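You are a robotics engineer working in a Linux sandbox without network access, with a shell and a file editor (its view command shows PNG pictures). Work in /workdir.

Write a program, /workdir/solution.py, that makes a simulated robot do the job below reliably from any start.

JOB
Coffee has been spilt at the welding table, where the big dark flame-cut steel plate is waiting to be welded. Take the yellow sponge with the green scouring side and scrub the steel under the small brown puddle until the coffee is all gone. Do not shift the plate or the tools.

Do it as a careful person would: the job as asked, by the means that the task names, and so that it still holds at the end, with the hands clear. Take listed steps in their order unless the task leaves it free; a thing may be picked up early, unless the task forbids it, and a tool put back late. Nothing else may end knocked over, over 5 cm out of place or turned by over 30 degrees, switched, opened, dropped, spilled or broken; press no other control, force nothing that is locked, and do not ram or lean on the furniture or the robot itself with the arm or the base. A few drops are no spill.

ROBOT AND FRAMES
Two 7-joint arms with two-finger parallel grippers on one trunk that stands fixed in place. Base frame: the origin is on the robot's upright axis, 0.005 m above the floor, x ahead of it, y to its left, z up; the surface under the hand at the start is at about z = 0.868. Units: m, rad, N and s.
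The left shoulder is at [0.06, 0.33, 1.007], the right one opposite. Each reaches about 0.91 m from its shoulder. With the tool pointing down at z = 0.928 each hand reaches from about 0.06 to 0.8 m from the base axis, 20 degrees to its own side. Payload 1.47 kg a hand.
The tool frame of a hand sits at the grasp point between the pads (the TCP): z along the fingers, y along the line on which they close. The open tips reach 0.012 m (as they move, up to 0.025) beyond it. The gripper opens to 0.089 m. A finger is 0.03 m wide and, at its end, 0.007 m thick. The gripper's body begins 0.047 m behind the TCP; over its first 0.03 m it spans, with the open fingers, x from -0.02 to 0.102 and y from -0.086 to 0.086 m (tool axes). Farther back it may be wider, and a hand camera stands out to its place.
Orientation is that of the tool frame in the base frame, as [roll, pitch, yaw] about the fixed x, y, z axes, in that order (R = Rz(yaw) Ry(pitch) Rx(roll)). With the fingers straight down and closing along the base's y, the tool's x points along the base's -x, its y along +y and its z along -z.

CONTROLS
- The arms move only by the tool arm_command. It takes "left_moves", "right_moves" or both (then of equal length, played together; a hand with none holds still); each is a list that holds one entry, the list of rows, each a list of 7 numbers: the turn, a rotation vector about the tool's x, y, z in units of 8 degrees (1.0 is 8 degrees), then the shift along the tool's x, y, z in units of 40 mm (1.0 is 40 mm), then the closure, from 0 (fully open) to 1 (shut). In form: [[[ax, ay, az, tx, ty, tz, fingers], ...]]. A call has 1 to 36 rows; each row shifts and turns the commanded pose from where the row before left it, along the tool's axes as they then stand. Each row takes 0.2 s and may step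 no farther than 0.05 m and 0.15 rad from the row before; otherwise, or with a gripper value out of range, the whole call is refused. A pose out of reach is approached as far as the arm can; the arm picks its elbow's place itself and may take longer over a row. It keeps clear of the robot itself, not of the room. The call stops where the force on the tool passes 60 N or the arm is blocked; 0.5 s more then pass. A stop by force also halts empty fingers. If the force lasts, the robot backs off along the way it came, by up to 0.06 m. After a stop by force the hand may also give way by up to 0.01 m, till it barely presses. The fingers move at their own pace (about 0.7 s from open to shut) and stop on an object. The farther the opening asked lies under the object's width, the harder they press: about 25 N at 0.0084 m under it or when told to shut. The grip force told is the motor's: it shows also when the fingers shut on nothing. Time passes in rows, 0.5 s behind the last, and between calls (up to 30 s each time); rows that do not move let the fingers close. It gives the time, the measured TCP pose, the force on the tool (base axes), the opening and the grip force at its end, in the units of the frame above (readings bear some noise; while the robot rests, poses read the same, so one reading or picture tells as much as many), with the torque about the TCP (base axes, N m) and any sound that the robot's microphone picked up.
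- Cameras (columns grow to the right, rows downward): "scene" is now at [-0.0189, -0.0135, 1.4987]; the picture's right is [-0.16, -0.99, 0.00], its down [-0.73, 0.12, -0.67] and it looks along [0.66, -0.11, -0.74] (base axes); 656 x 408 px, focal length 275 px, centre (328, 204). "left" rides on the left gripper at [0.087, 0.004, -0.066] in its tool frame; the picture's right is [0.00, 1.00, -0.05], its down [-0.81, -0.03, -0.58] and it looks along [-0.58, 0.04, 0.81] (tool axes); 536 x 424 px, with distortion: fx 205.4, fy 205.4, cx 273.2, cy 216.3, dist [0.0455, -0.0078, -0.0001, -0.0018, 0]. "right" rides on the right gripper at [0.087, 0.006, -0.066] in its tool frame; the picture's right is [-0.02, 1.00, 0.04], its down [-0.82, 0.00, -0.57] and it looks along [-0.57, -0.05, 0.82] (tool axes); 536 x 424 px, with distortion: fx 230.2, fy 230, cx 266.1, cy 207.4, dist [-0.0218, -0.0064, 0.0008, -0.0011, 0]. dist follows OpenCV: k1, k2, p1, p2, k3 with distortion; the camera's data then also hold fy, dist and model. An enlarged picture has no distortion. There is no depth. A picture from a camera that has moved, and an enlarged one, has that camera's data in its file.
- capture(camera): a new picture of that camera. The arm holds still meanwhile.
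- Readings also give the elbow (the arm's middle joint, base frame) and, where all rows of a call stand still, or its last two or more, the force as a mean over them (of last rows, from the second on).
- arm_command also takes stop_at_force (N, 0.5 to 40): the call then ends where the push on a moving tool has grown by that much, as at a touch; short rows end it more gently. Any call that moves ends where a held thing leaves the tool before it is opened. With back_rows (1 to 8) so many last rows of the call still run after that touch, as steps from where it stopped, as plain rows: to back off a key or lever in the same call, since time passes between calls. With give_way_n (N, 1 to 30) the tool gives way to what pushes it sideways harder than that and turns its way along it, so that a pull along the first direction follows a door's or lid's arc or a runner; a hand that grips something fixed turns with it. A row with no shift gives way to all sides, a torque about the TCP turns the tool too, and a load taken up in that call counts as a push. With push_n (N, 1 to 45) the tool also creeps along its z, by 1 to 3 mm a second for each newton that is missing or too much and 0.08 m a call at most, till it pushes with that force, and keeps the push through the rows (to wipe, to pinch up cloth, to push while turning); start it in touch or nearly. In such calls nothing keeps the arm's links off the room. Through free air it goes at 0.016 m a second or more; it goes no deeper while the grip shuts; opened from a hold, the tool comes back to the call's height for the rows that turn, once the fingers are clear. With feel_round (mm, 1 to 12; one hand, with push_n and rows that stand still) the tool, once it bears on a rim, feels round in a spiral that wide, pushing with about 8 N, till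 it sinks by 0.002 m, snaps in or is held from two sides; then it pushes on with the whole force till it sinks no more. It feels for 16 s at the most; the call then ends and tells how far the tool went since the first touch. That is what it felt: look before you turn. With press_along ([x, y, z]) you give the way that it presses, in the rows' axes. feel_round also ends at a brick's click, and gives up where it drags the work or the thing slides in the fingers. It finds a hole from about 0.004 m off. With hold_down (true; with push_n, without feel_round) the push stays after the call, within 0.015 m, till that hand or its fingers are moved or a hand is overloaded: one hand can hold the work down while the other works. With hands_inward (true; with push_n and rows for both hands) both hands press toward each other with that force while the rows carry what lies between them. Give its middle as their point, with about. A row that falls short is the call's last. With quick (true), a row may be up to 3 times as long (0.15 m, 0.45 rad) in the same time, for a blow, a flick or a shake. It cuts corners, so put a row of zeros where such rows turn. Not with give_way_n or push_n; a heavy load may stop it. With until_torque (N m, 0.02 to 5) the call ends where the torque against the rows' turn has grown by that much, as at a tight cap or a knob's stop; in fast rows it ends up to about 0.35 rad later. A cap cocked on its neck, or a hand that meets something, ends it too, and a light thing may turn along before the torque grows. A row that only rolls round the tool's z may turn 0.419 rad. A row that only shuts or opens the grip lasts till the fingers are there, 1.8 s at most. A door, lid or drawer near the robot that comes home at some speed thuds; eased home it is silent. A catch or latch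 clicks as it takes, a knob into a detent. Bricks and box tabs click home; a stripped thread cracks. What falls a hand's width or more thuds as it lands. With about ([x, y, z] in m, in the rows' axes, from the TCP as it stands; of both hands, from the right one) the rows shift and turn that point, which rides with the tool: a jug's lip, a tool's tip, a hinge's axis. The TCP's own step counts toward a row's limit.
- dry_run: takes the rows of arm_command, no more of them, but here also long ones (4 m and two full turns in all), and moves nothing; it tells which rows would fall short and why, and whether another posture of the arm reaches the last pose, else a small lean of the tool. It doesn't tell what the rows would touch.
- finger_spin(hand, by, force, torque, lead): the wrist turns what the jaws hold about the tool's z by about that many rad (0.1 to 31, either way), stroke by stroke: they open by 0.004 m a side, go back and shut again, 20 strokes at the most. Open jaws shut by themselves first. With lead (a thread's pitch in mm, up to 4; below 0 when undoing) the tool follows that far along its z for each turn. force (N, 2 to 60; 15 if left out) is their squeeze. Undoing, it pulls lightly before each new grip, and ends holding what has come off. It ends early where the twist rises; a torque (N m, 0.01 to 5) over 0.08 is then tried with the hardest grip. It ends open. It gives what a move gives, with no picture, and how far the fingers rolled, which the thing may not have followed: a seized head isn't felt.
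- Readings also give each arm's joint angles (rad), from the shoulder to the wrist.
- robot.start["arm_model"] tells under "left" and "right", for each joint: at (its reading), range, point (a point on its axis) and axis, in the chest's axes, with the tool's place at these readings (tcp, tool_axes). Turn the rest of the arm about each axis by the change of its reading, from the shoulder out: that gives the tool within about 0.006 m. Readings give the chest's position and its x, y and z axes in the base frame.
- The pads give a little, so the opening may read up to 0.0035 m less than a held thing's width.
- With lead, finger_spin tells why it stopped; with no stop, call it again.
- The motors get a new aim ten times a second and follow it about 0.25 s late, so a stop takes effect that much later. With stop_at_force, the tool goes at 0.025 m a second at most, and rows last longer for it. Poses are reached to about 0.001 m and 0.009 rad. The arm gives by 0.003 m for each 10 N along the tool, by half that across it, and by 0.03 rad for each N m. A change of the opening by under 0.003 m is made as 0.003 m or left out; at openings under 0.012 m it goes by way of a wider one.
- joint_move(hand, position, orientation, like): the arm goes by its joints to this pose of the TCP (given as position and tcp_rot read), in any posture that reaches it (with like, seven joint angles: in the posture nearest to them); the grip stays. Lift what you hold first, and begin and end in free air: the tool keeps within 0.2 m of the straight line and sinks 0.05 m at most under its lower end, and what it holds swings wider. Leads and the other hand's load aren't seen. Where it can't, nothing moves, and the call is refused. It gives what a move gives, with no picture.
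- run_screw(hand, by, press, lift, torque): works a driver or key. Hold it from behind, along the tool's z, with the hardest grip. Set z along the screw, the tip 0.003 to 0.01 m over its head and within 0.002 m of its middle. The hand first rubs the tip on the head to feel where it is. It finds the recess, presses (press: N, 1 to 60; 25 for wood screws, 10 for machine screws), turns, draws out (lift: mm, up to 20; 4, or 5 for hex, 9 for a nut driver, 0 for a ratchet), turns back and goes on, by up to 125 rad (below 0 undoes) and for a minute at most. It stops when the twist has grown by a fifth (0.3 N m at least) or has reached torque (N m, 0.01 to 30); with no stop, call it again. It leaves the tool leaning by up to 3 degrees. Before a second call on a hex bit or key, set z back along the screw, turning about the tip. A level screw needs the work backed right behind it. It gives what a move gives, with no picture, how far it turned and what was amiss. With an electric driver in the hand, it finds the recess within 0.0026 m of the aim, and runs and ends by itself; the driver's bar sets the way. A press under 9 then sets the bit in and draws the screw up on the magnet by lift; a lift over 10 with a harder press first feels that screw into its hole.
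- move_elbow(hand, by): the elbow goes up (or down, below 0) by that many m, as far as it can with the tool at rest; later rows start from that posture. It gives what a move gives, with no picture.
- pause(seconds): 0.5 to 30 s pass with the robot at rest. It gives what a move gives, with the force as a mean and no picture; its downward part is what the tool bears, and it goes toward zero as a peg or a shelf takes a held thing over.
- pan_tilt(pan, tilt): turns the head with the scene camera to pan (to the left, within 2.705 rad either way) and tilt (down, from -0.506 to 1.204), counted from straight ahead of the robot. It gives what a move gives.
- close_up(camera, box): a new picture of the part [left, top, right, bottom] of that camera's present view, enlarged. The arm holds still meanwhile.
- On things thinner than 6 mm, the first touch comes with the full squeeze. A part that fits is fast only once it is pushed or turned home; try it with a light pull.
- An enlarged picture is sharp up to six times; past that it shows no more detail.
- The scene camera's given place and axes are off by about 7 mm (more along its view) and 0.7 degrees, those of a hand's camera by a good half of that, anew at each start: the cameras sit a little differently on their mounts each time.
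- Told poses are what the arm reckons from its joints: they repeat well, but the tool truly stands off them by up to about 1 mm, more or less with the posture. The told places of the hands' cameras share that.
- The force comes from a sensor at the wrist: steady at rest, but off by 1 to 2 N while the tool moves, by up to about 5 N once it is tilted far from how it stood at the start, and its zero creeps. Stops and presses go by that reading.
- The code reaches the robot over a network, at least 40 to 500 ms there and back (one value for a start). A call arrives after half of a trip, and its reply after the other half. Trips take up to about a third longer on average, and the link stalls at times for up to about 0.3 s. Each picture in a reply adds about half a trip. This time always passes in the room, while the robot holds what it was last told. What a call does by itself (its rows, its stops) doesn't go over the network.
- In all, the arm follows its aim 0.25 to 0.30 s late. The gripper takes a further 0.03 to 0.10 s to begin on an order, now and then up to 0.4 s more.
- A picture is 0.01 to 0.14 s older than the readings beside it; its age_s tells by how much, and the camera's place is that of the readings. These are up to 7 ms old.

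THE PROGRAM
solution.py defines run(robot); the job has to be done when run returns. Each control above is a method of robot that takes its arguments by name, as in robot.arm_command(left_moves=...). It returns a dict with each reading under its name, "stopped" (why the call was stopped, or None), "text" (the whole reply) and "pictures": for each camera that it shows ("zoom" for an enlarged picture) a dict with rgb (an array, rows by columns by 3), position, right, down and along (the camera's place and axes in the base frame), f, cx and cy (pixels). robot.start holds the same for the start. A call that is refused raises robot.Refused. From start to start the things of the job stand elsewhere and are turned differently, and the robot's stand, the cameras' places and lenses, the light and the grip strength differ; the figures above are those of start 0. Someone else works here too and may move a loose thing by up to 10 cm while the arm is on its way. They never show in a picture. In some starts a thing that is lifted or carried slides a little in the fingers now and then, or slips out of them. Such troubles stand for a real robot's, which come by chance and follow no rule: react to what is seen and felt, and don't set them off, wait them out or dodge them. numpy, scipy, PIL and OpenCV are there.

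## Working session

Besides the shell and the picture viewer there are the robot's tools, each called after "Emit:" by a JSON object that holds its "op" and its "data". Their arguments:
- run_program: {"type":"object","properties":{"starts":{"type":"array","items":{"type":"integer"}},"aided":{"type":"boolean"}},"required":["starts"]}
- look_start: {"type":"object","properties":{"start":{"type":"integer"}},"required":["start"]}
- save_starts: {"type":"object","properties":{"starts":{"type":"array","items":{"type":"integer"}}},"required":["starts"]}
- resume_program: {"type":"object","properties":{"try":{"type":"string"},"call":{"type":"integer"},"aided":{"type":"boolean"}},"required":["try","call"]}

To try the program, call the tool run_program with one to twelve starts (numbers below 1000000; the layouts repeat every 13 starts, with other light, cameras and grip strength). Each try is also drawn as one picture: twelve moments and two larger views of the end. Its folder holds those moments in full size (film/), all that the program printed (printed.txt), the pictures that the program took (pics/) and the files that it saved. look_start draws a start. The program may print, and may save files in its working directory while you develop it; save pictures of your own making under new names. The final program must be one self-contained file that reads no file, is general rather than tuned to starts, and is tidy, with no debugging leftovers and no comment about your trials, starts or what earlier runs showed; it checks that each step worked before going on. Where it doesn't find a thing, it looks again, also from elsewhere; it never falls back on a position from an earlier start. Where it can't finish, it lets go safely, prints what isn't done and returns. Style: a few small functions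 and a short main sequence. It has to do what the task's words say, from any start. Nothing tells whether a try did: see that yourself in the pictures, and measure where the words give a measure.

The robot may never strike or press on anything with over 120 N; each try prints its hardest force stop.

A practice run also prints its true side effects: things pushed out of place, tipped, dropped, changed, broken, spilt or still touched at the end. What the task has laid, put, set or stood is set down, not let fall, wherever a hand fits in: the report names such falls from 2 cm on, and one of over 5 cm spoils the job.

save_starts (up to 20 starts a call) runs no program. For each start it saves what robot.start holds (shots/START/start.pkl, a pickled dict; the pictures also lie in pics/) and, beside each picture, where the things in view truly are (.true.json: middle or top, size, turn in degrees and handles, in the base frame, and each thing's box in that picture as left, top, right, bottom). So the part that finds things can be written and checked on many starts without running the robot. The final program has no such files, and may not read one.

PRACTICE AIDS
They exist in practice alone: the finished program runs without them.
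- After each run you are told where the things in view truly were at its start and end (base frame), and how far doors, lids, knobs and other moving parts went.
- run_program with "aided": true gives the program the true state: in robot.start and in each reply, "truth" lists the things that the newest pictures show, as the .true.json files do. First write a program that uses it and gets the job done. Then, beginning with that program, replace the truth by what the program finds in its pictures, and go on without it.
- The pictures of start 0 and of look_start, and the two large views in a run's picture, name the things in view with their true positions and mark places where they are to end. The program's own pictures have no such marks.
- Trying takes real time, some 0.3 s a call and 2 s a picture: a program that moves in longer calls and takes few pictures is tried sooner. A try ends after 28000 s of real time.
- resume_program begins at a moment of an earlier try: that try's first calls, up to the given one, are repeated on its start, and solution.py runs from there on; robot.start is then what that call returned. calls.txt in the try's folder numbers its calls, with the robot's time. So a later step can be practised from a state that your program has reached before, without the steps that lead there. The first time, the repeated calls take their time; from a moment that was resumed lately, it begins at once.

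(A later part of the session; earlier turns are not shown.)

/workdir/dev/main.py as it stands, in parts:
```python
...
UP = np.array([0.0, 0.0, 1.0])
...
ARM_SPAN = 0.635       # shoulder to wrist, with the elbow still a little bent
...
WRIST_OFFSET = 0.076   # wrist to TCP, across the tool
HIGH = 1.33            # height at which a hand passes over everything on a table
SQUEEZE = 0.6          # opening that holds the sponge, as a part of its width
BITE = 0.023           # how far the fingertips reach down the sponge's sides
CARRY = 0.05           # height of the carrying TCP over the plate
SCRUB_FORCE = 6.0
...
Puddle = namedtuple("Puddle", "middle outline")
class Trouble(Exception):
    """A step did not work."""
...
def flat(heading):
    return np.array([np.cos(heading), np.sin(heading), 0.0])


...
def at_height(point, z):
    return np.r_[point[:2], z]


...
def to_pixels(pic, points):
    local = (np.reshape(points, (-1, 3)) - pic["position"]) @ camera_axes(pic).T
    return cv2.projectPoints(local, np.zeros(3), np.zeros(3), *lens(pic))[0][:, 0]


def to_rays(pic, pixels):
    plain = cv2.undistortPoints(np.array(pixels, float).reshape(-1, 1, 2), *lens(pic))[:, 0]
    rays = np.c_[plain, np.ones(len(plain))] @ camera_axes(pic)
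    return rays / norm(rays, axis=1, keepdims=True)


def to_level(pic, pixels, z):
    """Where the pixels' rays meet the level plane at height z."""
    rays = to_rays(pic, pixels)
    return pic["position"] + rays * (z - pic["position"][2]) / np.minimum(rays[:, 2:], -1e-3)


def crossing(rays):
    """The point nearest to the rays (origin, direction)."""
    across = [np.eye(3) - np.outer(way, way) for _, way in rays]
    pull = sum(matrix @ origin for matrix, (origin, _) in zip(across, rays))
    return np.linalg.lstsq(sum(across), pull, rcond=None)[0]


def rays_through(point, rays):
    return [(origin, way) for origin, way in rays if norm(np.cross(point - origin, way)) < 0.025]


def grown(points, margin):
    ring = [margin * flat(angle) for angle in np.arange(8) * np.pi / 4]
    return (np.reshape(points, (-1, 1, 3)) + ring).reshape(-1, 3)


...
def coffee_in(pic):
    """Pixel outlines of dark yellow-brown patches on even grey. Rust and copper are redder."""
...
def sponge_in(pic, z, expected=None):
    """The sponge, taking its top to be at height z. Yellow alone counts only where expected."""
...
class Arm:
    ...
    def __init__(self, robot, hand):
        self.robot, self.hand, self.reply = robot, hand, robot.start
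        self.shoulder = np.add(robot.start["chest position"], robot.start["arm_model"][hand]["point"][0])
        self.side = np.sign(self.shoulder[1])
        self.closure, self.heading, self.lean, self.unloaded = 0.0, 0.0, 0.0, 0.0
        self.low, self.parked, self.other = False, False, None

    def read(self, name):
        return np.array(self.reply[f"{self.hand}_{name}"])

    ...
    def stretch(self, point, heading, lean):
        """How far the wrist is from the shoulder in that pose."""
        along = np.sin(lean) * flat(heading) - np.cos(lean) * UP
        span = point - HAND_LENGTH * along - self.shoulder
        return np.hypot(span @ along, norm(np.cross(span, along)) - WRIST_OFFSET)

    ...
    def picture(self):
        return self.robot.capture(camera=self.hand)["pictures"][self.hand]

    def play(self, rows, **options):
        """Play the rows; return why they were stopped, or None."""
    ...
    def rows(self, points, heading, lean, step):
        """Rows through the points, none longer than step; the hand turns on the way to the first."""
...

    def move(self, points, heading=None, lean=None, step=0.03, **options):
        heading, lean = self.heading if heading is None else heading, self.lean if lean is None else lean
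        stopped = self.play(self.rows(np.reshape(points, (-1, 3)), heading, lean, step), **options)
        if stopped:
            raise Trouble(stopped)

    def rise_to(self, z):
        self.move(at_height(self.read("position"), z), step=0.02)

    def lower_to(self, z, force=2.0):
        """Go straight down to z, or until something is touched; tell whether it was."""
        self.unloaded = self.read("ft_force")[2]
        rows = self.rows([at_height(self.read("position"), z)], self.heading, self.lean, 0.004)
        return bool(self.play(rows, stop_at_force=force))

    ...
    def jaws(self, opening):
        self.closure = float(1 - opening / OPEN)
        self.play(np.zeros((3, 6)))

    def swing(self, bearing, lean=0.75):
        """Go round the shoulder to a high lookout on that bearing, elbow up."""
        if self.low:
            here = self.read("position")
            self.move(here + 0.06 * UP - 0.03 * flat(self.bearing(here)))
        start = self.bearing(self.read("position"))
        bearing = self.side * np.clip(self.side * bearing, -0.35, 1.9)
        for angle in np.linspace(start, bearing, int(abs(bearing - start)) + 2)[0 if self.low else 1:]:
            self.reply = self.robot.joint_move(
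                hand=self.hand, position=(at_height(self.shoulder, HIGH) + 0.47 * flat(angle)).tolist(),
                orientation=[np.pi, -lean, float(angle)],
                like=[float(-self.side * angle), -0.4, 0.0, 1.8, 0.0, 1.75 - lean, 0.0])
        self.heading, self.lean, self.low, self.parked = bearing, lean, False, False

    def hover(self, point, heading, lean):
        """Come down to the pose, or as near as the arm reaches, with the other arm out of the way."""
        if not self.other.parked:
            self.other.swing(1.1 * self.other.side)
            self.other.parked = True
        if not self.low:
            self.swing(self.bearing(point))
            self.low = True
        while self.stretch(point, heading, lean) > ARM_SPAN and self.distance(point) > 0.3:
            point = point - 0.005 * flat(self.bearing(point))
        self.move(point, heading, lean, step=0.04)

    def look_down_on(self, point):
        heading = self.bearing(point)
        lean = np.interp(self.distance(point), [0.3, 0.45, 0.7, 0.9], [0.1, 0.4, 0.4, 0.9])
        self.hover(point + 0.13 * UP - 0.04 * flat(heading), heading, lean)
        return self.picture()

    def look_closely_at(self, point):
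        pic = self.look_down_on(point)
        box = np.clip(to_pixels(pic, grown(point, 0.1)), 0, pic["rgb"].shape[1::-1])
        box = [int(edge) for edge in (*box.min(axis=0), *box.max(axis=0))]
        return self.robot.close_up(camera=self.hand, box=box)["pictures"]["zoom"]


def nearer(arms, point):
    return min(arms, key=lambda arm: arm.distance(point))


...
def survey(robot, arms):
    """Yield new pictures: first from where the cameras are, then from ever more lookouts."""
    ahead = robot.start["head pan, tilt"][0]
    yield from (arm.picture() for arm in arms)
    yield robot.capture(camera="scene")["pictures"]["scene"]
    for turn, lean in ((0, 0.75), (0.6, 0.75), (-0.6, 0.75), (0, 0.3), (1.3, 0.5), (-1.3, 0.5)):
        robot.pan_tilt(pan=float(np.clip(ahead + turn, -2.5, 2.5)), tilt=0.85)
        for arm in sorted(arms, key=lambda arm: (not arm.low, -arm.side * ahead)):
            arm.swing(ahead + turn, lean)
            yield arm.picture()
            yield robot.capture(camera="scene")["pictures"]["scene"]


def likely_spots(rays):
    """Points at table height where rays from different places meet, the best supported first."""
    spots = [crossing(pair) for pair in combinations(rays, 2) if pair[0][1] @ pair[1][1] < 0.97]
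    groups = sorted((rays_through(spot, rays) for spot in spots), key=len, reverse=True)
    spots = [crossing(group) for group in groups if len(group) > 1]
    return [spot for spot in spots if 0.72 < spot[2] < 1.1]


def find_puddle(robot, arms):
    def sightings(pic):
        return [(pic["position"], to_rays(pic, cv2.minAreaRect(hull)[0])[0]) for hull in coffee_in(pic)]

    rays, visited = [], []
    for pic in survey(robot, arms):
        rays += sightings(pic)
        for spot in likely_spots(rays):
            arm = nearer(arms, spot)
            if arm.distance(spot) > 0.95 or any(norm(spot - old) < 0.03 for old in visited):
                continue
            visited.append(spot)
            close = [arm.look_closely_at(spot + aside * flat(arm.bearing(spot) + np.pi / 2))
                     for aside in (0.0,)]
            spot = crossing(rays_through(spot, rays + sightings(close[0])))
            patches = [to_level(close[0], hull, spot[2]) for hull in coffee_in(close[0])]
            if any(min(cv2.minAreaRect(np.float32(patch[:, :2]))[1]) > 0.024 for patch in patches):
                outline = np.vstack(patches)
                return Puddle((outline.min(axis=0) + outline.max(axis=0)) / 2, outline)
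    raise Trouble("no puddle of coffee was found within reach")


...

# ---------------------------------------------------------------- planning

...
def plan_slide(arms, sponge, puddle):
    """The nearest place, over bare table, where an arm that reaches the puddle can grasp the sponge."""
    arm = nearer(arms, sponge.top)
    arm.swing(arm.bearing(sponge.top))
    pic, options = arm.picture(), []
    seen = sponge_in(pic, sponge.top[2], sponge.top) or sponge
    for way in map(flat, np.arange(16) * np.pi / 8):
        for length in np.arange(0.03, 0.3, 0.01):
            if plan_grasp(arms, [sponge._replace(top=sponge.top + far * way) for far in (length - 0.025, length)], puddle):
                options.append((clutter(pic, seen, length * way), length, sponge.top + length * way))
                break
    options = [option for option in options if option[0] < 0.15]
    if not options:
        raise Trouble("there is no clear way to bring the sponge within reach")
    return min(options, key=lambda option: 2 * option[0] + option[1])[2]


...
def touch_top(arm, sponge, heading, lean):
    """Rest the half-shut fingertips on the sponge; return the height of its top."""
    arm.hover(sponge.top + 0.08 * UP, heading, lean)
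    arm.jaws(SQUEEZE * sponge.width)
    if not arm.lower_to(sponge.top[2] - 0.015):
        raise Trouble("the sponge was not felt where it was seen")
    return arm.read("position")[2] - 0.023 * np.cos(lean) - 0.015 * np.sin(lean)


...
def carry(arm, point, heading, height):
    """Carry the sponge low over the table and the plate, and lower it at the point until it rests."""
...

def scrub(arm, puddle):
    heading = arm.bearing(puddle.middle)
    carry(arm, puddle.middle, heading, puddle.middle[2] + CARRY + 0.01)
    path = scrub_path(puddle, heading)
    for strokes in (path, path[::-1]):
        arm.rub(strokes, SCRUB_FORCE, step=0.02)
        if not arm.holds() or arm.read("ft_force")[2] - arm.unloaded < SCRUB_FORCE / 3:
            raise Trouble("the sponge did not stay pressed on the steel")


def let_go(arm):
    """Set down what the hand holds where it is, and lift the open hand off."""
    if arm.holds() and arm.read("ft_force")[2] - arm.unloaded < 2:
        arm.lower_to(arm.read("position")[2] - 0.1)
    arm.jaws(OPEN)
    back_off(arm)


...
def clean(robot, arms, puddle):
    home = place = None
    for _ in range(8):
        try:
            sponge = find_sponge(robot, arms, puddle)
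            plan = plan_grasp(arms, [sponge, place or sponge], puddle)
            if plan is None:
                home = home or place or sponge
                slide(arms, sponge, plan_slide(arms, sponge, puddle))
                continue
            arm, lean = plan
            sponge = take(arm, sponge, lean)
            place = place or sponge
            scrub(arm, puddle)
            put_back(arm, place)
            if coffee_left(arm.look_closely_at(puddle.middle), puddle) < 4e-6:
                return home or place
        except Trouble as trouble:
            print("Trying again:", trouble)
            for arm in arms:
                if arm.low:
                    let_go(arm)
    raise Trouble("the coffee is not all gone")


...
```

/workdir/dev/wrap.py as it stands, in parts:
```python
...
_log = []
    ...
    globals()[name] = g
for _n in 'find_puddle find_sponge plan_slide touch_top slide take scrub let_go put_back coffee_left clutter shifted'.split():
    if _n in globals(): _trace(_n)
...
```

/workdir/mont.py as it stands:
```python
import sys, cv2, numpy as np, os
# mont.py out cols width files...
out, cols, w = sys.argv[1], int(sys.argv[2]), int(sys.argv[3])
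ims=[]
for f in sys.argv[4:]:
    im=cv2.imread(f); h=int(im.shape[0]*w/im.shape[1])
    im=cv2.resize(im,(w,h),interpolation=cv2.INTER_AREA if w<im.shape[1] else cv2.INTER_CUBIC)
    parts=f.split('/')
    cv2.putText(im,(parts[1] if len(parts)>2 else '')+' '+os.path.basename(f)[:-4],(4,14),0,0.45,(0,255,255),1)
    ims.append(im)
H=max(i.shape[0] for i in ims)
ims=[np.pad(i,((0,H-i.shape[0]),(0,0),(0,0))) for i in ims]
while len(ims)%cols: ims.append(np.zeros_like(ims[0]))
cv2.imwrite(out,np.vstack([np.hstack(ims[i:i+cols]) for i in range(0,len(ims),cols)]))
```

```bash
cd /workdir; ls runs/008_start7; cat > lg.sh <<'E'
#!/bin/bash
# lg.sh run from to : compact log
grep -v 'clutter' runs/$1/log.txt | sed -E "s/ q=\[[^]]*\]//; s/ T=\[[^]]*\]//; s/'corners'.*//; s/stopped in row ([0-9]+) \((left|right) hand\): /row\1 /; s/the force on the tool changed.*/touch/; s/stop_at_force/saf/; s/; the commanded.*//" | grep -v ' capture [a-z]* *$' | sed -n "$2,$3p"
E
chmod +x lg.sh; ./lg.sh 008_start7 1 75
```

```text
calls.txt
film
film.png
log.txt
pics
printed.txt
solution.py
> find_puddle <<run_path>._Spy object  (left,right)
  1 capture left {'centre': [0.813, -0.098, 0.957], 
  2 capture right {'centre': [0.813, -0.098, 0.957], 
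  3 capture scene {'centre': [0.813, -0.098, 0.957], 
  4 joint l t=5.8 p=[0.2732, 0.7488, 1.3303] r=[-0.746, 1.103] F=[0.1, -0.2, -0.1] w=0.0888 g=0.1   
  5 joint r t=9.7 p=[0.4759, -0.5491, 1.3299] r=[-0.747, -0.485] F=[-0.1, -0.1, -0.8] w=0.0888 g=0.0   
  6 arm_c r t=12.6 p=[0.6815, -0.6568, 1.048] r=[-0.51, -0.485] F=[-0.1, 0.2, 0.6] w=0.0888 g=0.0   
  7 capture right {'centre': [0.813, -0.098, 0.957], 
  8 close_up right {'centre': [0.813, -0.098, 0.957], 
< find_puddle = Puddle([ 0.658 -0.633  0.916] size [0.082 0.091 0.   ])
> find_sponge <<run_path>._Spy object  (left,right) Puddle([ 0.658 -0.633  0.916] size [0.082 0.091 0.   ])
  9 capture left {'centre': [0.813, -0.098, 0.957], 
  10 capture right {'centre': [0.813, -0.098, 0.957], 
  11 capture scene {'centre': [0.813, -0.098, 0.957], 
  12 arm_c r t=19.5 p=[0.8351, -0.1077, 1.0463] r=[-0.764, 0.279] F=[0.5, -0.8, -0.1] w=0.0888 g=0.1   
  13 capture right {'centre': [0.813, -0.098, 0.957], 
  14 arm_c r t=21.6 p=[0.7658, -0.1016, 1.0445] r=[-0.605, 0.313] F=[0.3, -0.3, -0.5] w=0.0888 g=0.1   
  15 capture right {'centre': [0.813, -0.098, 0.957], 
< find_sponge = Sponge([ 0.8204 -0.0944  0.9159] yaw 76 0.129x0.088)
> plan_slide (left,right) Sponge([ 0.8204 -0.0944  0.9159] yaw 76 0.129x0.088) Puddle([ 0.658 -0.633  0.916] size [0.082 0.091 0.   ])
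  16 arm_c r t=23.8 p=[0.737, -0.1098, 1.1057] r=[-0.605, 0.313] F=[0.0, 0.3, 0.1] w=0.0888 g=0.1   
  17 joint r t=25.8 p=[0.5069, -0.1845, 1.3302] r=[-0.752, 0.316] F=[0.4, 0.4, -0.2] w=0.0888 g=0.0   
  18 joint r t=26.9 p=[0.5094, -0.191, 1.3302] r=[-0.751, 0.3] F=[-0.1, 0.3, 0.0] w=0.0888 g=0.0   
  19 capture right {'centre': [0.813, -0.098, 0.957], 
< plan_slide = [ 0.7742 -0.0752  0.9159]
> slide (left,right) Sponge([ 0.8204 -0.0944  0.9159] yaw 76 0.129x0.088) [ 0.7742 -0.0752  0.9159]
> touch_top right Sponge([ 0.8204 -0.0944  0.9159] yaw 76 0.129x0.088) 0.3005 0.5
  20 joint r t=29.4 p=[0.5093, -0.1907, 1.3301] r=[-0.751, 0.3] F=[-0.1, 0.3, 0.0] w=0.0888 g=0.0   
  21 arm_c r t=33.5 p=[0.8201, -0.0944, 0.997] r=[-0.496, 0.304] F=[0.1, -0.2, -0.2] w=0.0888 g=0.0   
  22 arm_c r t=35.6 p=[0.8199, -0.0945, 0.9976] r=[-0.499, 0.303] F=[-0.1, 0.3, 1.6] w=0.0508 g=0.8   
  23 arm_c r t=37.1 p=[0.8199, -0.0942, 0.9961] r=[-0.499, 0.303] F=[-0.1, -0.1, 2.2] w=0.0508 g=1.7 {'saf': 2.0} row3 touch
< touch_top = 0.9687
  24 arm_c r t=40.1 p=[0.7757, -0.0763, 0.9933] r=[-0.508, 0.293] F=[2.2, -0.5, 4.7] w=0.0508 g=1.5 {'push_n': 5.6}  
  25 arm_c r t=41.8 p=[0.7513, -0.0818, 1.0677] r=[-0.494, 0.307] F=[0.1, 0.1, -0.7] w=0.0532 g=0.1   
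  26 arm_c r t=44.5 p=[0.7518, -0.0815, 1.0671] r=[-0.496, 0.307] F=[-0.1, 0.2, 0.1] w=0.0888 g=0.0   
< slide = None
> find_sponge <<run_path>._Spy object  (left,right) Puddle([ 0.658 -0.633  0.916] size [0.082 0.091 0.   ])
  27 capture left {'centre': [0.769, -0.077, 0.957], 
  28 capture right {'centre': [0.769, -0.077, 0.957], 
  29 arm_c r t=46.9 p=[0.7278, -0.0883, 1.0461] r=[-0.522, 0.347] F=[0.1, 0.3, -0.3] w=0.0888 g=0.2   
  30 capture right {'centre': [0.769, -0.077, 0.957], 
< find_sponge = Sponge([ 0.7721 -0.072   0.9159] yaw 75 0.130x0.088)
> take right Sponge([ 0.7721 -0.072   0.9159] yaw 75 0.130x0.088) 0.6
> touch_top right Sponge([ 0.7721 -0.072   0.9159] yaw 75 0.130x0.088) 1.31 0.6
  31 arm_c r t=50.9 p=[0.7669, -0.0739, 0.9966] r=[-0.599, 1.311] F=[-0.1, 0.1, -0.3] w=0.0888 g=0.0   
  32 arm_c r t=53.6 p=[0.7673, -0.0734, 0.9963] r=[-0.599, 1.311] F=[0.0, -0.4, 1.6] w=0.0536 g=2.0   
  33 arm_c r t=55.2 p=[0.7675, -0.0741, 0.993] r=[-0.602, 1.307] F=[-0.1, -0.3, 2.5] w=0.0536 g=2.1 {'saf': 2.0} row4 touch
< touch_top = 0.9655
  34 arm_c r t=57.0 p=[0.76, -0.1003, 1.0715] r=[-0.602, 1.307] F=[-0.3, 0.4, -0.2] w=0.0528 g=0.1   
  35 arm_c r t=59.2 p=[0.76, -0.1003, 1.0713] r=[-0.602, 1.307] F=[-0.1, 0.4, -0.5] w=0.0888 g=0.0   
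  36 capture right {'centre': [0.776, -0.074, 0.957], 
  37 arm_c r t=61.4 p=[0.7677, -0.083, 1.0327] r=[-0.599, 1.358] F=[-0.1, 0.1, 0.1] w=0.0888 g=0.0   
  38 arm_c r t=65.6 p=[0.7674, -0.0837, 0.97] r=[-0.597, 1.401] F=[-0.2, 0.3, -0.1] w=0.0888 g=0.2 {'saf': 3.0}  
  39 arm_c r t=67.5 p=[0.7674, -0.0839, 0.9738] r=[-0.602, 1.405] F=[-0.1, -0.3, 3.5] w=0.0444 g=8.7   
< take = Sponge([ 0.7751 -0.0691  0.9655] yaw 80 0.102x0.069)
> scrub right Puddle([ 0.658 -0.633  0.916] size [0.082 0.091 0.   ])
  40 arm_c r t=68.7 p=[0.7678, -0.0836, 0.975] r=[-0.597, 1.4] F=[-0.4, -0.5, 2.7] w=0.0444 g=9.3   
  41 arm_c r t=73.4 p=[0.6598, -0.6252, 0.9777] r=[-0.597, -0.452] F=[-3.8, 9.5, 6.1] w=0.0435 g=7.1   
  42 arm_c r t=75.1 p=[0.6594, -0.6194, 0.9768] r=[-0.604, -0.44] F=[-2.7, 7.3, 4.0] w=0.044 g=7.3 {'saf': 2.0} row3 touch
  43 arm_c r t=83.2 p=[0.6641, -0.6208, 0.968] r=[-0.62, -0.49] F=[3.5, -3.4, 9.7] w=0.044 g=9.7 {'push_n': 12.1}  
  44 arm_c r t=91.2 p=[0.6626, -0.661, 0.9678] r=[-0.607, -0.48] F=[-6.4, 0.6, 11.7] w=0.0435 g=8.5 {'push_n': 12.1}  
  45 arm_c r t=99.4 p=[0.6287, -0.6466, 0.968] r=[-0.614, -0.494] F=[-2.7, -5.0, 12.0] w=0.0435 g=8.3 {'push_n': 12.1}  
  46 arm_c r t=101.9 p=[0.6599, -0.6357, 0.9678] r=[-0.606, -0.48] F=[-1.4, 7.4, 11.2] w=0.0444 g=10.5 {'push_n': 12.1}  
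  47 arm_c r t=110.0 p=[0.6576, -0.6423, 0.9677] r=[-0.604, -0.466] F=[2.1, 8.1, 12.3] w=0.044 g=9.6 {'push_n': 12.1}  
  48 arm_c r t=118.1 p=[0.6741, -0.5867, 0.9679] r=[-0.597, -0.476] F=[-5.8, 4.4, 13.6] w=0.0444 g=10.7 {'push_n': 12.1}  
  49 arm_c r t=126.3 p=[0.6328, -0.6658, 0.9678] r=[-0.595, -0.476] F=[-5.7, 5.1, 12.6] w=0.0444 g=10.9 {'push_n': 12.1}  
  50 arm_c r t=128.4 p=[0.6168, -0.6692, 0.9679] r=[-0.609, -0.481] F=[5.0, -1.7, 10.3] w=0.044 g=10.2 {'push_n': 12.1}  
< scrub = None
> put_back right Sponge([ 0.7751 -0.0691  0.9655] yaw 80 0.102x0.069)
  51 arm_c r t=129.7 p=[0.6141, -0.6673, 0.986] r=[-0.585, -0.459] F=[0.2, 0.2, -0.2] w=0.0435 g=8.6   
  52 arm_c r t=134.8 p=[0.7745, -0.0748, 0.9997] r=[-0.607, 1.381] F=[0.0, -0.3, 0.1] w=0.0435 g=8.1   
  53 arm_c r t=137.5 p=[0.7735, -0.0731, 0.9747] r=[-0.602, 1.384] F=[0.1, 0.7, 0.8] w=0.0435 g=9.3 {'saf': 2.0} row9 touch
  54 arm_c r t=139.5 p=[0.7737, -0.0736, 0.9744] r=[-0.602, 1.387] F=[-0.1, 0.4, -0.1] w=0.0888 g=0.0   
  55 arm_c r t=140.8 p=[0.7724, -0.0732, 0.9963] r=[-0.601, 1.4] F=[-0.2, 0.2, -0.2] w=0.0888 g=0.0   
< put_back = None
```

```bash
cd /workdir; ./lg.sh 008_start7 1 999 | grep -B7 -A8 'held thing' | cut -c1-150; for r in 0 1; do grep '^<' runs/008_start$r/log.txt | grep -v None | tr '\n' ';'; tail -1 runs/008_start$r/log.txt; done; python3 mont.py /tmp/a.png 4 380 runs/008_start[01]/pics/*zoom.png
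```

```text
> touch_top right Sponge([ 0.7814 -0.0529  0.9159] yaw 87 0.130x0.088) 0.3668 0.4
  70 joint r t=162.1 p=[0.5018, -0.1687, 1.3295] r=[-0.747, 0.349] F=[-0.2, 0.2, -0.1] w=0.0888 g=0.0   
  71 arm_c r t=165.4 p=[0.7828, -0.0534, 1.0001] r=[-0.405, 0.37] F=[0.5, 0.2, 1.5] w=0.0888 g=0.2   
  72 arm_c r t=167.3 p=[0.782, -0.0536, 0.9974] r=[-0.402, 0.37] F=[-0.2, 0.5, 1.9] w=0.0536 g=2.0   
  73 arm_c r t=168.8 p=[0.7823, -0.0539, 0.9961] r=[-0.403, 0.37] F=[-0.5, 0.4, 2.8] w=0.0536 g=2.0 {'saf': 2.0} row3 touch
< touch_top = 0.9691
  74 arm_c r t=171.8 p=[0.7348, -0.054, 0.9931] r=[-0.405, 0.366] F=[2.2, 0.2, 4.7] w=0.054 g=2.5 {'push_n': 5.9}  
  75 arm_c r t=173.4 p=[0.7261, -0.0562, 1.0399] r=[-0.391, 0.367] F=[0.2, 0.2, -0.3] w=0.0528 g=0.0  row3 the held thing left the tool
> let_go right
  76 arm_c r t=175.3 p=[0.7261, -0.0562, 1.0404] r=[-0.393, 0.367] F=[0.1, 0.4, -0.3] w=0.0888 g=0.1   
  77 arm_c r t=177.2 p=[0.7073, -0.0631, 1.1201] r=[-0.396, 0.366] F=[0.0, 0.2, -0.3] w=0.0888 g=0.0   
< let_go = None
> find_sponge <<run_path>._Spy object  (left,right) Puddle([ 0.658 -0.633  0.916] size [0.082 0.091 0.   ])
  78 capture left {'centre': [0.729, -0.056, 0.957], 
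  79 capture right {'centre': [0.729, -0.056, 0.957], 
  80 arm_c r t=179.8 p=[0.6891, -0.07, 1.0461] r=[-0.454, 0.388] F=[0.0, 0.4, 0.2] w=0.0888 g=0.1   
< find_puddle = Puddle([ 0.618 -0.117  0.882] size [0.067 0.074 0.   ]);< find_sponge = Sponge([0.2447 0.0789 0.8823] yaw 129 0.099x0.067);< touch_top = 0.8992;< take = Sponge([0.2439 0.0787 0.8992] yaw 129 0.090x0.061);< coffee_left = 0;< find_sponge = Sponge([0.2419 0.0749 0.8823] yaw 128 0.098x0.067);cpu 1.4
< find_puddle = Puddle([ 0.882 -0.225  0.966] size [0.058 0.059 0.   ]);< find_sponge = Sponge([0.7485 0.2504 0.9664] yaw 22 0.094x0.065);< clutter = 0.006842;< clutter = 0.006842;< clutter = 0.006842;< clutter = 0.006842;< clutter = 0.006842;< clutter = 0.006842;< clutter = 0.1711;< plan_slide = [0.6746 0.2198 0.9664];< touch_top = 0.9637;< find_sponge = Sponge([0.6763 0.2215 0.9664] yaw 21 0.094x0.065);< touch_top = 0.9638;< take = Sponge([0.6755 0.2242 0.9638] yaw 21 0.100x0.068);< coffee_left = 0;< find_sponge = Sponge([0.677  0.2215 0.9664] yaw 21 0.094x0.064);< touch_top = 0.9638;cpu 2.8
```

View /tmp/a.png

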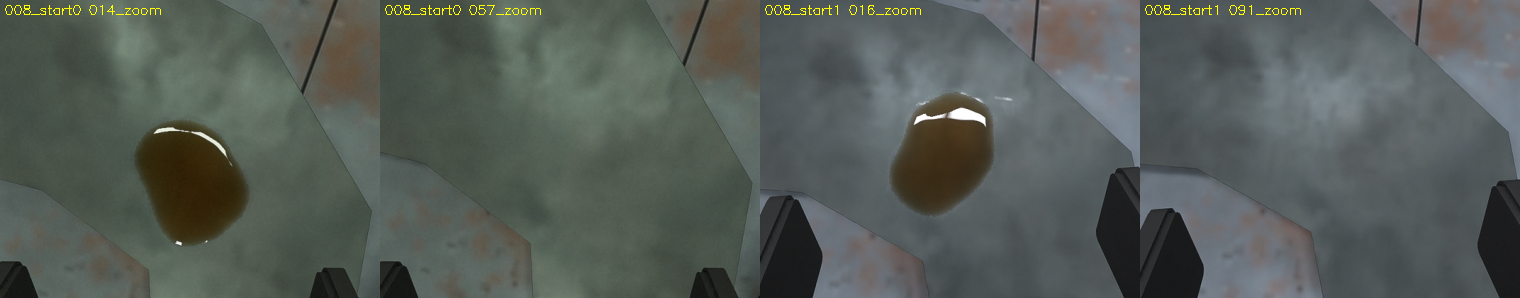

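```bash
cd /workdir; cat > ed.py <<'E'
def edit(pairs, path='/workdir/dev/main.py'):
    s = open(path).read()
    for p in pairs:
        if len(p) == 2:
            assert s.count(p[0]) == 1, (s.count(p[0]), p[0]); s = s.replace(*p)
        else:
            a, b, new = p
            assert s.count(a) == 1, (s.count(a), a)
            i = s.index(a); j = s.index(b, i + len(a)) if b else len(s)
            s = s[:i] + new + s[j:]
    open(path, 'w').write(s)
E
python3 - <<'E'
from ed import edit
edit([
("HIGH = 1.33  ", "HIGH = 1.30  "),
("CARRY = 0.05           # height of the carrying TCP over the plate", "CARRY = 0.055          # height of the carrying TCP over the plate"),
("        self.low, self.parked, self.other = False, False, None", "        self.role, self.other = \"idle\", None"),
("    def move(self, points", "    def rise_to", '''    def move(self, points, heading=None, lean=None, step=0.03, **options):
        heading, lean = self.heading if heading is None else heading, self.lean if lean is None else lean
        points = np.reshape(points, (-1, 3))
        stopped = self.play(self.rows(points, heading, lean, step), **options)
        if stopped or norm(self.read("position") - points[-1]) > 0.025:
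            raise Trouble(stopped or f"the {self.hand} hand fell short")

'''),
('self.unloaded = self.read("ft_force")[2]', 'self.unloaded = np.clip(self.read("ft_force")[2], -4, 4)'),
("    def swing(self", "def nearer", '''    def swing(self, bearing, lean=0.75):
        """Go round the shoulder to a high lookout on that bearing, elbow up."""
        start = self.bearing(self.read("position"))
        bearing = self.side * np.clip(self.side * bearing, -0.35, 1.9)
        for angle in np.linspace(start, bearing, int(abs(bearing - start) / 1.2) + 2)[1:]:
            self.reply = self.robot.joint_move(
                hand=self.hand, position=(at_height(self.shoulder, HIGH) + 0.47 * flat(angle)).tolist(),
                orientation=[np.pi, -lean, float(angle)],
                like=[float(-self.side * angle), -0.4, 0.0, 1.8, 0.0, 1.75 - lean, 0.0])
        self.heading, self.lean, self.role = bearing, lean, "idle"

    def hover(self, point, heading, lean):
        """Go to the pose, or as near as the arm reaches, with the other arm out of the way."""
        if self.other.role != "parked":
            self.other.retreat()
            self.other.swing(1.1 * self.other.side)
        if self.role != "working":
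            self.swing(self.bearing(point))
        self.role, self.other.role = "working", "parked"
        while self.stretch(point, heading, lean) > ARM_SPAN and self.distance(point) > 0.3:
            point = point - 0.005 * flat(self.bearing(point))
        self.move(point, heading, lean, step=0.04)

    def stand_over(self, point, aside=0.0):
        """Hover high, with the point in the camera's view."""
        heading, distance = self.bearing(point), self.distance(point)
        over = self.shoulder + max(distance - 0.08, 0.3) * flat(heading) + aside * flat(heading + np.pi / 2)
        self.hover(at_height(over, HIGH), heading, np.interp(distance, [0.3, 0.7], [0.15, 0.75]))

    def retreat(self):
        if self.role == "working" and self.read("position")[2] < HIGH - 0.02:
            self.stand_over(self.read("position"))

    def inspect(self, point, aside=0.0):
        """An enlarged picture of the point's surroundings from above."""
        self.stand_over(point, aside)
        pic = self.picture()
        box = np.clip(to_pixels(pic, grown(point, 0.14)), 0, pic["rgb"].shape[1::-1])
        box = [int(edge) for edge in (*box.min(axis=0), *box.max(axis=0))]
        return self.robot.close_up(camera=self.hand, box=box)["pictures"]["zoom"]


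'''),
("        for arm in sorted(arms, key=lambda arm: (not arm.low", "            yield arm.picture()", '''        for arm in sorted(arms, key=lambda arm: (arm.role != "working", -arm.side * ahead)):
            arm.retreat()
            arm.swing(ahead + turn, lean)
'''),
("def find_puddle", "# ---------------------------------------------------------------- planning", '''def ray_to(pic, hull):
    moments = cv2.moments(hull)
    return pic["position"], to_rays(pic, np.array([moments["m10"], moments["m01"]]) / max(moments["m00"], 1))[0]


def measure_puddle(arm, spot):
    """The puddle at the spot, placed by two views from either side, or None if it is no puddle."""
    pics = [arm.inspect(spot, aside * arm.side) for aside in (0.11, -0.11)]
    patches = [coffee_in(pic) for pic in pics]
    if not all(patches):
        return None
    largest = [max(hulls, key=cv2.contourArea) for hulls in patches]
    rays = [ray_to(pic, hull) for pic, hull in zip(pics, largest)]
    middle = crossing(rays)
    width = min(cv2.minAreaRect(np.float32(to_level(pics[0], largest[0], middle[2])[:, :2]))[1])
    if len(rays_through(middle, rays, 0.006)) < 2 or not 0.025 < width < 0.15 or not on_a_table(middle):
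        return None
    outline = np.vstack([to_level(pic, np.vstack(hulls), middle[2]) for pic, hulls in zip(pics, patches)])
    return Puddle(middle, outline[norm(outline - middle, axis=1) < 1.5 * width])


def find_puddle(robot, arms):
    rays, visited = [], []
    for pic in survey(robot, arms):
        rays += [ray_to(pic, hull) for hull in coffee_in(pic)]
        for spot in likely_spots(rays):
            arm = nearer(arms, spot)
            if 0.2 < arm.distance(spot) < 1.0 and all(norm(spot - old) > 0.03 for old in visited):
                visited.append(spot)
                puddle = measure_puddle(arm, spot)
                if puddle:
                    return puddle
    raise Trouble("no puddle of coffee was found within reach")


def find_sponge(robot, arms, puddle):
    """The sponge as seen from above. Until it is felt, its top is taken as level with the plate's."""
    for pic in survey(robot, arms):
        sponge = sponge_in(pic, puddle.middle[2])
        for _ in range(3):
            if sponge is None:
                break
            aim, arm = sponge.top, nearer(arms, puddle.middle)
            if arm.distance(aim) > 0.8:
                arm = nearer(arms, aim)
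            sponge = sponge_in(arm.inspect(aim), aim[2], aim)
            if sponge and norm(sponge.top - aim) < 0.05:
                return sponge
    raise Trouble("the sponge was not found")


'''),
("def rays_through(point, rays):\n    return [(origin, way) for origin, way in rays if norm(np.cross(point - origin, way)) < 0.025]",
 "def rays_through(point, rays, miss=0.025):\n    return [(origin, way) for origin, way in rays if norm(np.cross(point - origin, way)) < miss]\n\n\ndef on_a_table(point):\n    return 0.7 < point[2] < 1.12"),
("if 0.72 < spot[2] < 1.1]", "if on_a_table(spot)]"),
("    arm.swing(arm.bearing(sponge.top))\n", "    arm.stand_over(sponge.top - 0.15 * flat(arm.bearing(sponge.top)))\n"),
("arm.hover(sponge.top + 0.08 * UP, heading, lean)", "arm.hover(sponge.top + 0.12 * UP, heading, lean)"),
("    arm.jaws(SQUEEZE * sponge.width)\n    if not arm.lower_to(sponge.top[2] - 0.015):", "    arm.jaws(0.5 * sponge.width)\n    arm.hover(sponge.top + 0.08 * UP, heading, lean)\n    if not arm.lower_to(sponge.top[2] + 0.005):"),
("def scrub(arm, puddle):", "    path = scrub_path", '''def scrub(arm, puddle, level):
    heading = arm.bearing(puddle.middle)
    carry(arm, puddle.middle, heading, level + CARRY)
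'''),
("            scrub(arm, puddle)", "            scrub(arm, puddle, max(puddle.middle[2], sponge.top[2] - 0.01))"),
("arm.look_closely_at(puddle.middle)", "arm.inspect(puddle.middle)"),
("                if arm.low:\n                    let_go(arm)", "                if arm.role == \"working\":\n                    let_go(arm)\n                    arm.retreat()"),
("        if arm.low:\n            arm.swing(arm.bearing(arm.read(\"position\")))", "        arm.retreat()"),
])
edit([("            return r\n        return call", """            if h and 'truth' in s.start and r[h+'_gripper_force'] > 2.5:
                s.n += 1; c = s.r.capture(camera=h); R = Rotation.from_euler('z', r[h+'_tcp_rot'][2]).inv()
                for t in c['truth']:
                    if t['name'] == 'sponge': _log.append(f"      inhand {(R.apply(np.array(t['centre']) - r[h+'_position'])*1000).round()} top {1000*(t['top_z']-t['centre'][2]):.0f}")
            for t in r.get('truth') or []:
                if 'crank' in t['name'] and (t['centre'], t['yaw']) != s.__dict__.get('plate'):
                    s.plate = t['centre'], t['yaw']; _log.append(f'< PLATE {s.plate}')
            return r
        return call"""), (" clutter shifted", " measure_puddle shifted")], 'dev/wrap.py')
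E
cat dev/main.py dev/wrap.py > solution.py
```

```text
(no output)
```

Emit:
{"op": "run_program", "data": {"starts": [2,4,5,6,7,8,9,11], "aided": true}}

```text
start 2: the program ran to its end; ended at 118 s after 64 calls; force stops 0; side effects: none; picture: runs/009_start2/film.png
truly, at the start (base frame, m): sponge middle [0.353, 0.669, 0.991]; pliers jaw middle [0.594, 0.359, 0.979], turned to 0.0 degrees (shut 0.0, open 28.0); long pliers middle [0.609, 0.361, 0.979], turned -68.0 degrees
truly, at the end (base frame, m): sponge middle [0.348, 0.664, 0.991]; large washer middle [0.07, 0.816, 0.976], turned 90.0 degrees
truly, parts that move: pliers jaw turns from 0 (shut) to 28 (open) degrees: 0 at the start, 0 to 0 on the way, 0 at the end; welding gun trigger slides from 0 (shut) to 6 (open) mm: -0 at the start, -0 to -0 on the way, -0 at the end
Done.

start 4: the program ran to its end; ended at 115 s after 69 calls; force stops 0; side effects: none; picture: runs/009_start4/film.png
truly, at the start (base frame, m): sponge middle [0.64, -0.281, 0.974]; pliers jaw middle [0.428, -0.539, 0.962], turned to 0.0 degrees (shut 0.0, open 28.0); long pliers middle [0.435, -0.553, 0.963], turned -139.0 degrees
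truly, at the end (base frame, m): sponge middle [0.637, -0.276, 0.974]
truly, parts that move: pliers jaw turns from 0 (shut) to 28 (open) degrees: 0 at the start, 0 to 0 on the way, 0 at the end; welding gun trigger slides from 0 (shut) to 6 (open) mm: -0 at the start, -0 to -0 on the way, -0 at the end
Done.

start 5: the program ran to its end; ended at 109 s after 65 calls; force stops 0; side effects: none; picture: runs/009_start5/film.png
truly, at the start (base frame, m): sponge middle [0.487, -0.818, 0.965]; pliers jaw middle [0.037, -0.68, 0.954], turned to 0.0 degrees (shut 0.0, open 28.0); long pliers middle [0.03, -0.693, 0.954], turned 165.0 degrees; flame-cut crank plate middle [0.144, -0.915, 0.963], turned 91.0 degrees
truly, at the end (base frame, m): sponge middle [0.491, -0.822, 0.965]
truly, parts that move: pliers jaw turns from 0 (shut) to 28 (open) degrees: 0 at the start, 0 to 0 on the way, 0 at the end; welding gun trigger slides from 0 (shut) to 6 (open) mm: -0 at the start, -0 to -0 on the way, -0 at the end
Done.

start 6: the program ran to its end; ended at 52 s after 46 calls; force stops 0; side effects: none; picture: runs/009_start6/film.png
truly, at the start (base frame, m): sponge middle [0.689, -0.157, 0.968]; pliers jaw middle [0.387, -0.614, 0.956], turned to -0.0 degrees (shut 0.0, open 28.0); long pliers middle [0.395, -0.627, 0.956], turned -135.0 degrees
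truly, at the end (base frame, m): sponge middle [0.689, -0.157, 0.968]; draw bolt nut middle [0.046, -0.783, 0.963], turned 120.0 degrees; flux tin lid middle [0.014, -1.071, 1.044], turned 142.0 degrees; draw bolt middle [0.143, -0.8, 0.963], turned 60.0 degrees; flux tin middle [0.014, -1.071, 0.996], turned 142.0 degrees; large washer middle [0.721, -0.005, 0.953], turned -54.0 degrees
truly, parts that move: pliers jaw turns from 0 (shut) to 28 (open) degrees: -0 at the start, -0 to -0 on the way, -0 at the end
Not done: no puddle of coffee was found within reach

start 7: the program ran to its end; ended at 193 s after 90 calls; force stops 0; side effects: none; picture: runs/009_start7/film.png
truly, at the start (base frame, m): sponge middle [0.813, -0.098, 0.957]; pliers jaw middle [0.418, -0.558, 0.945], turned to 0.0 degrees (shut 0.0, open 28.0); long pliers middle [0.429, -0.568, 0.946], turned -122.0 degrees; draw bolt middle [0.176, -0.739, 0.953], turned -34.0 degrees; calculator middle [0.494, -0.862, 0.994], turned 116.0 degrees
truly, at the end (base frame, m): sponge middle [0.81, -0.097, 0.957]; large washer middle [0.779, 0.034, 0.943], turned 101.0 degrees; marker cap middle [0.84, 0.114, 0.949], turned 146.0 degrees; marker pen middle [0.883, 0.085, 0.949], turned 146.0 degrees
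truly, parts that move: pliers jaw turns from 0 (shut) to 28 (open) degrees: 0 at the start, 0 to 0 on the way, 0 at the end; welding gun trigger slides from 0 (shut) to 6 (open) mm: -0 at the start, -0 to -0 on the way, -0 at the end
Done.

start 8: the program ran to its end; ended at 123 s after 66 calls; force stops 0; side effects: none; picture: runs/009_start8/film.png
truly, at the start (base frame, m): sponge middle [0.517, 0.141, 0.946]; pliers jaw middle [0.562, -0.172, 0.935], turned to 0.0 degrees (shut 0.0, open 28.0); long pliers middle [0.572, -0.183, 0.935], turned -124.0 degrees; draw bolt middle [0.439, -0.49, 0.942], turned 154.0 degrees
truly, at the end (base frame, m): sponge middle [0.519, 0.142, 0.946]
truly, parts that move: pliers jaw turns from 0 (shut) to 28 (open) degrees: 0 at the start, 0 to 0 on the way, 0 at the end; welding gun trigger slides from 0 (shut) to 6 (open) mm: -0 at the start, -0 to -0 on the way, -0 at the end
Done.

start 9: the program ran to its end; ended at 113 s after 66 calls; force stops 0; side effects: none; picture: runs/009_start9/film.png
truly, at the start (base frame, m): sponge middle [0.811, -0.326, 0.991]; pliers jaw middle [0.316, -0.656, 0.979], turned to 0.0 degrees (shut 0.0, open 28.0); long pliers middle [0.327, -0.666, 0.979], turned -120.0 degrees; flame-cut crank plate middle [0.614, -0.705, 0.989], turned 135.0 degrees; large washer middle [0.74, -0.142, 0.976], turned 92.0 degrees
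truly, at the end (base frame, m): sponge middle [0.81, -0.325, 0.991]; large washer middle [0.74, -0.142, 0.976], turned 92.0 degrees; marker pen middle [0.875, -0.165, 0.982], turned 107.0 degrees; marker cap middle [0.86, -0.115, 0.983], turned 107.0 degrees
truly, parts that move: pliers jaw turns from 0 (shut) to 28 (open) degrees: 0 at the start, 0 to 0 on the way, 0 at the end
Done.

start 11: the program ran to its end; ended at 154 s after 89 calls; force stops 0; side effects: none; picture: runs/009_start11/film.png
truly, at the start (base frame, m): sponge middle [0.9, -0.139, 0.948]; pliers jaw middle [0.453, -0.505, 0.937], turned to 0.0 degrees (shut 0.0, open 28.0); long pliers middle [0.461, -0.518, 0.937], turned -137.0 degrees
truly, at the end (base frame, m): sponge middle [0.898, -0.14, 0.948]; large washer middle [0.845, -0.017, 0.934], turned 112.0 degrees
truly, parts that move: pliers jaw turns from 0 (shut) to 28 (open) degrees: 0 at the start, 0 to 0 on the way, 0 at the end; vice jaw slides from 0 (shut) to 83 (open) mm: 31.2 at the start, 31.2 to 31.2 on the way, 31.2 at the end; welding gun trigger slides from 0 (shut) to 6 (open) mm: -0 at the start, -0 to -0 on the way, -0 at the end
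Done.
```

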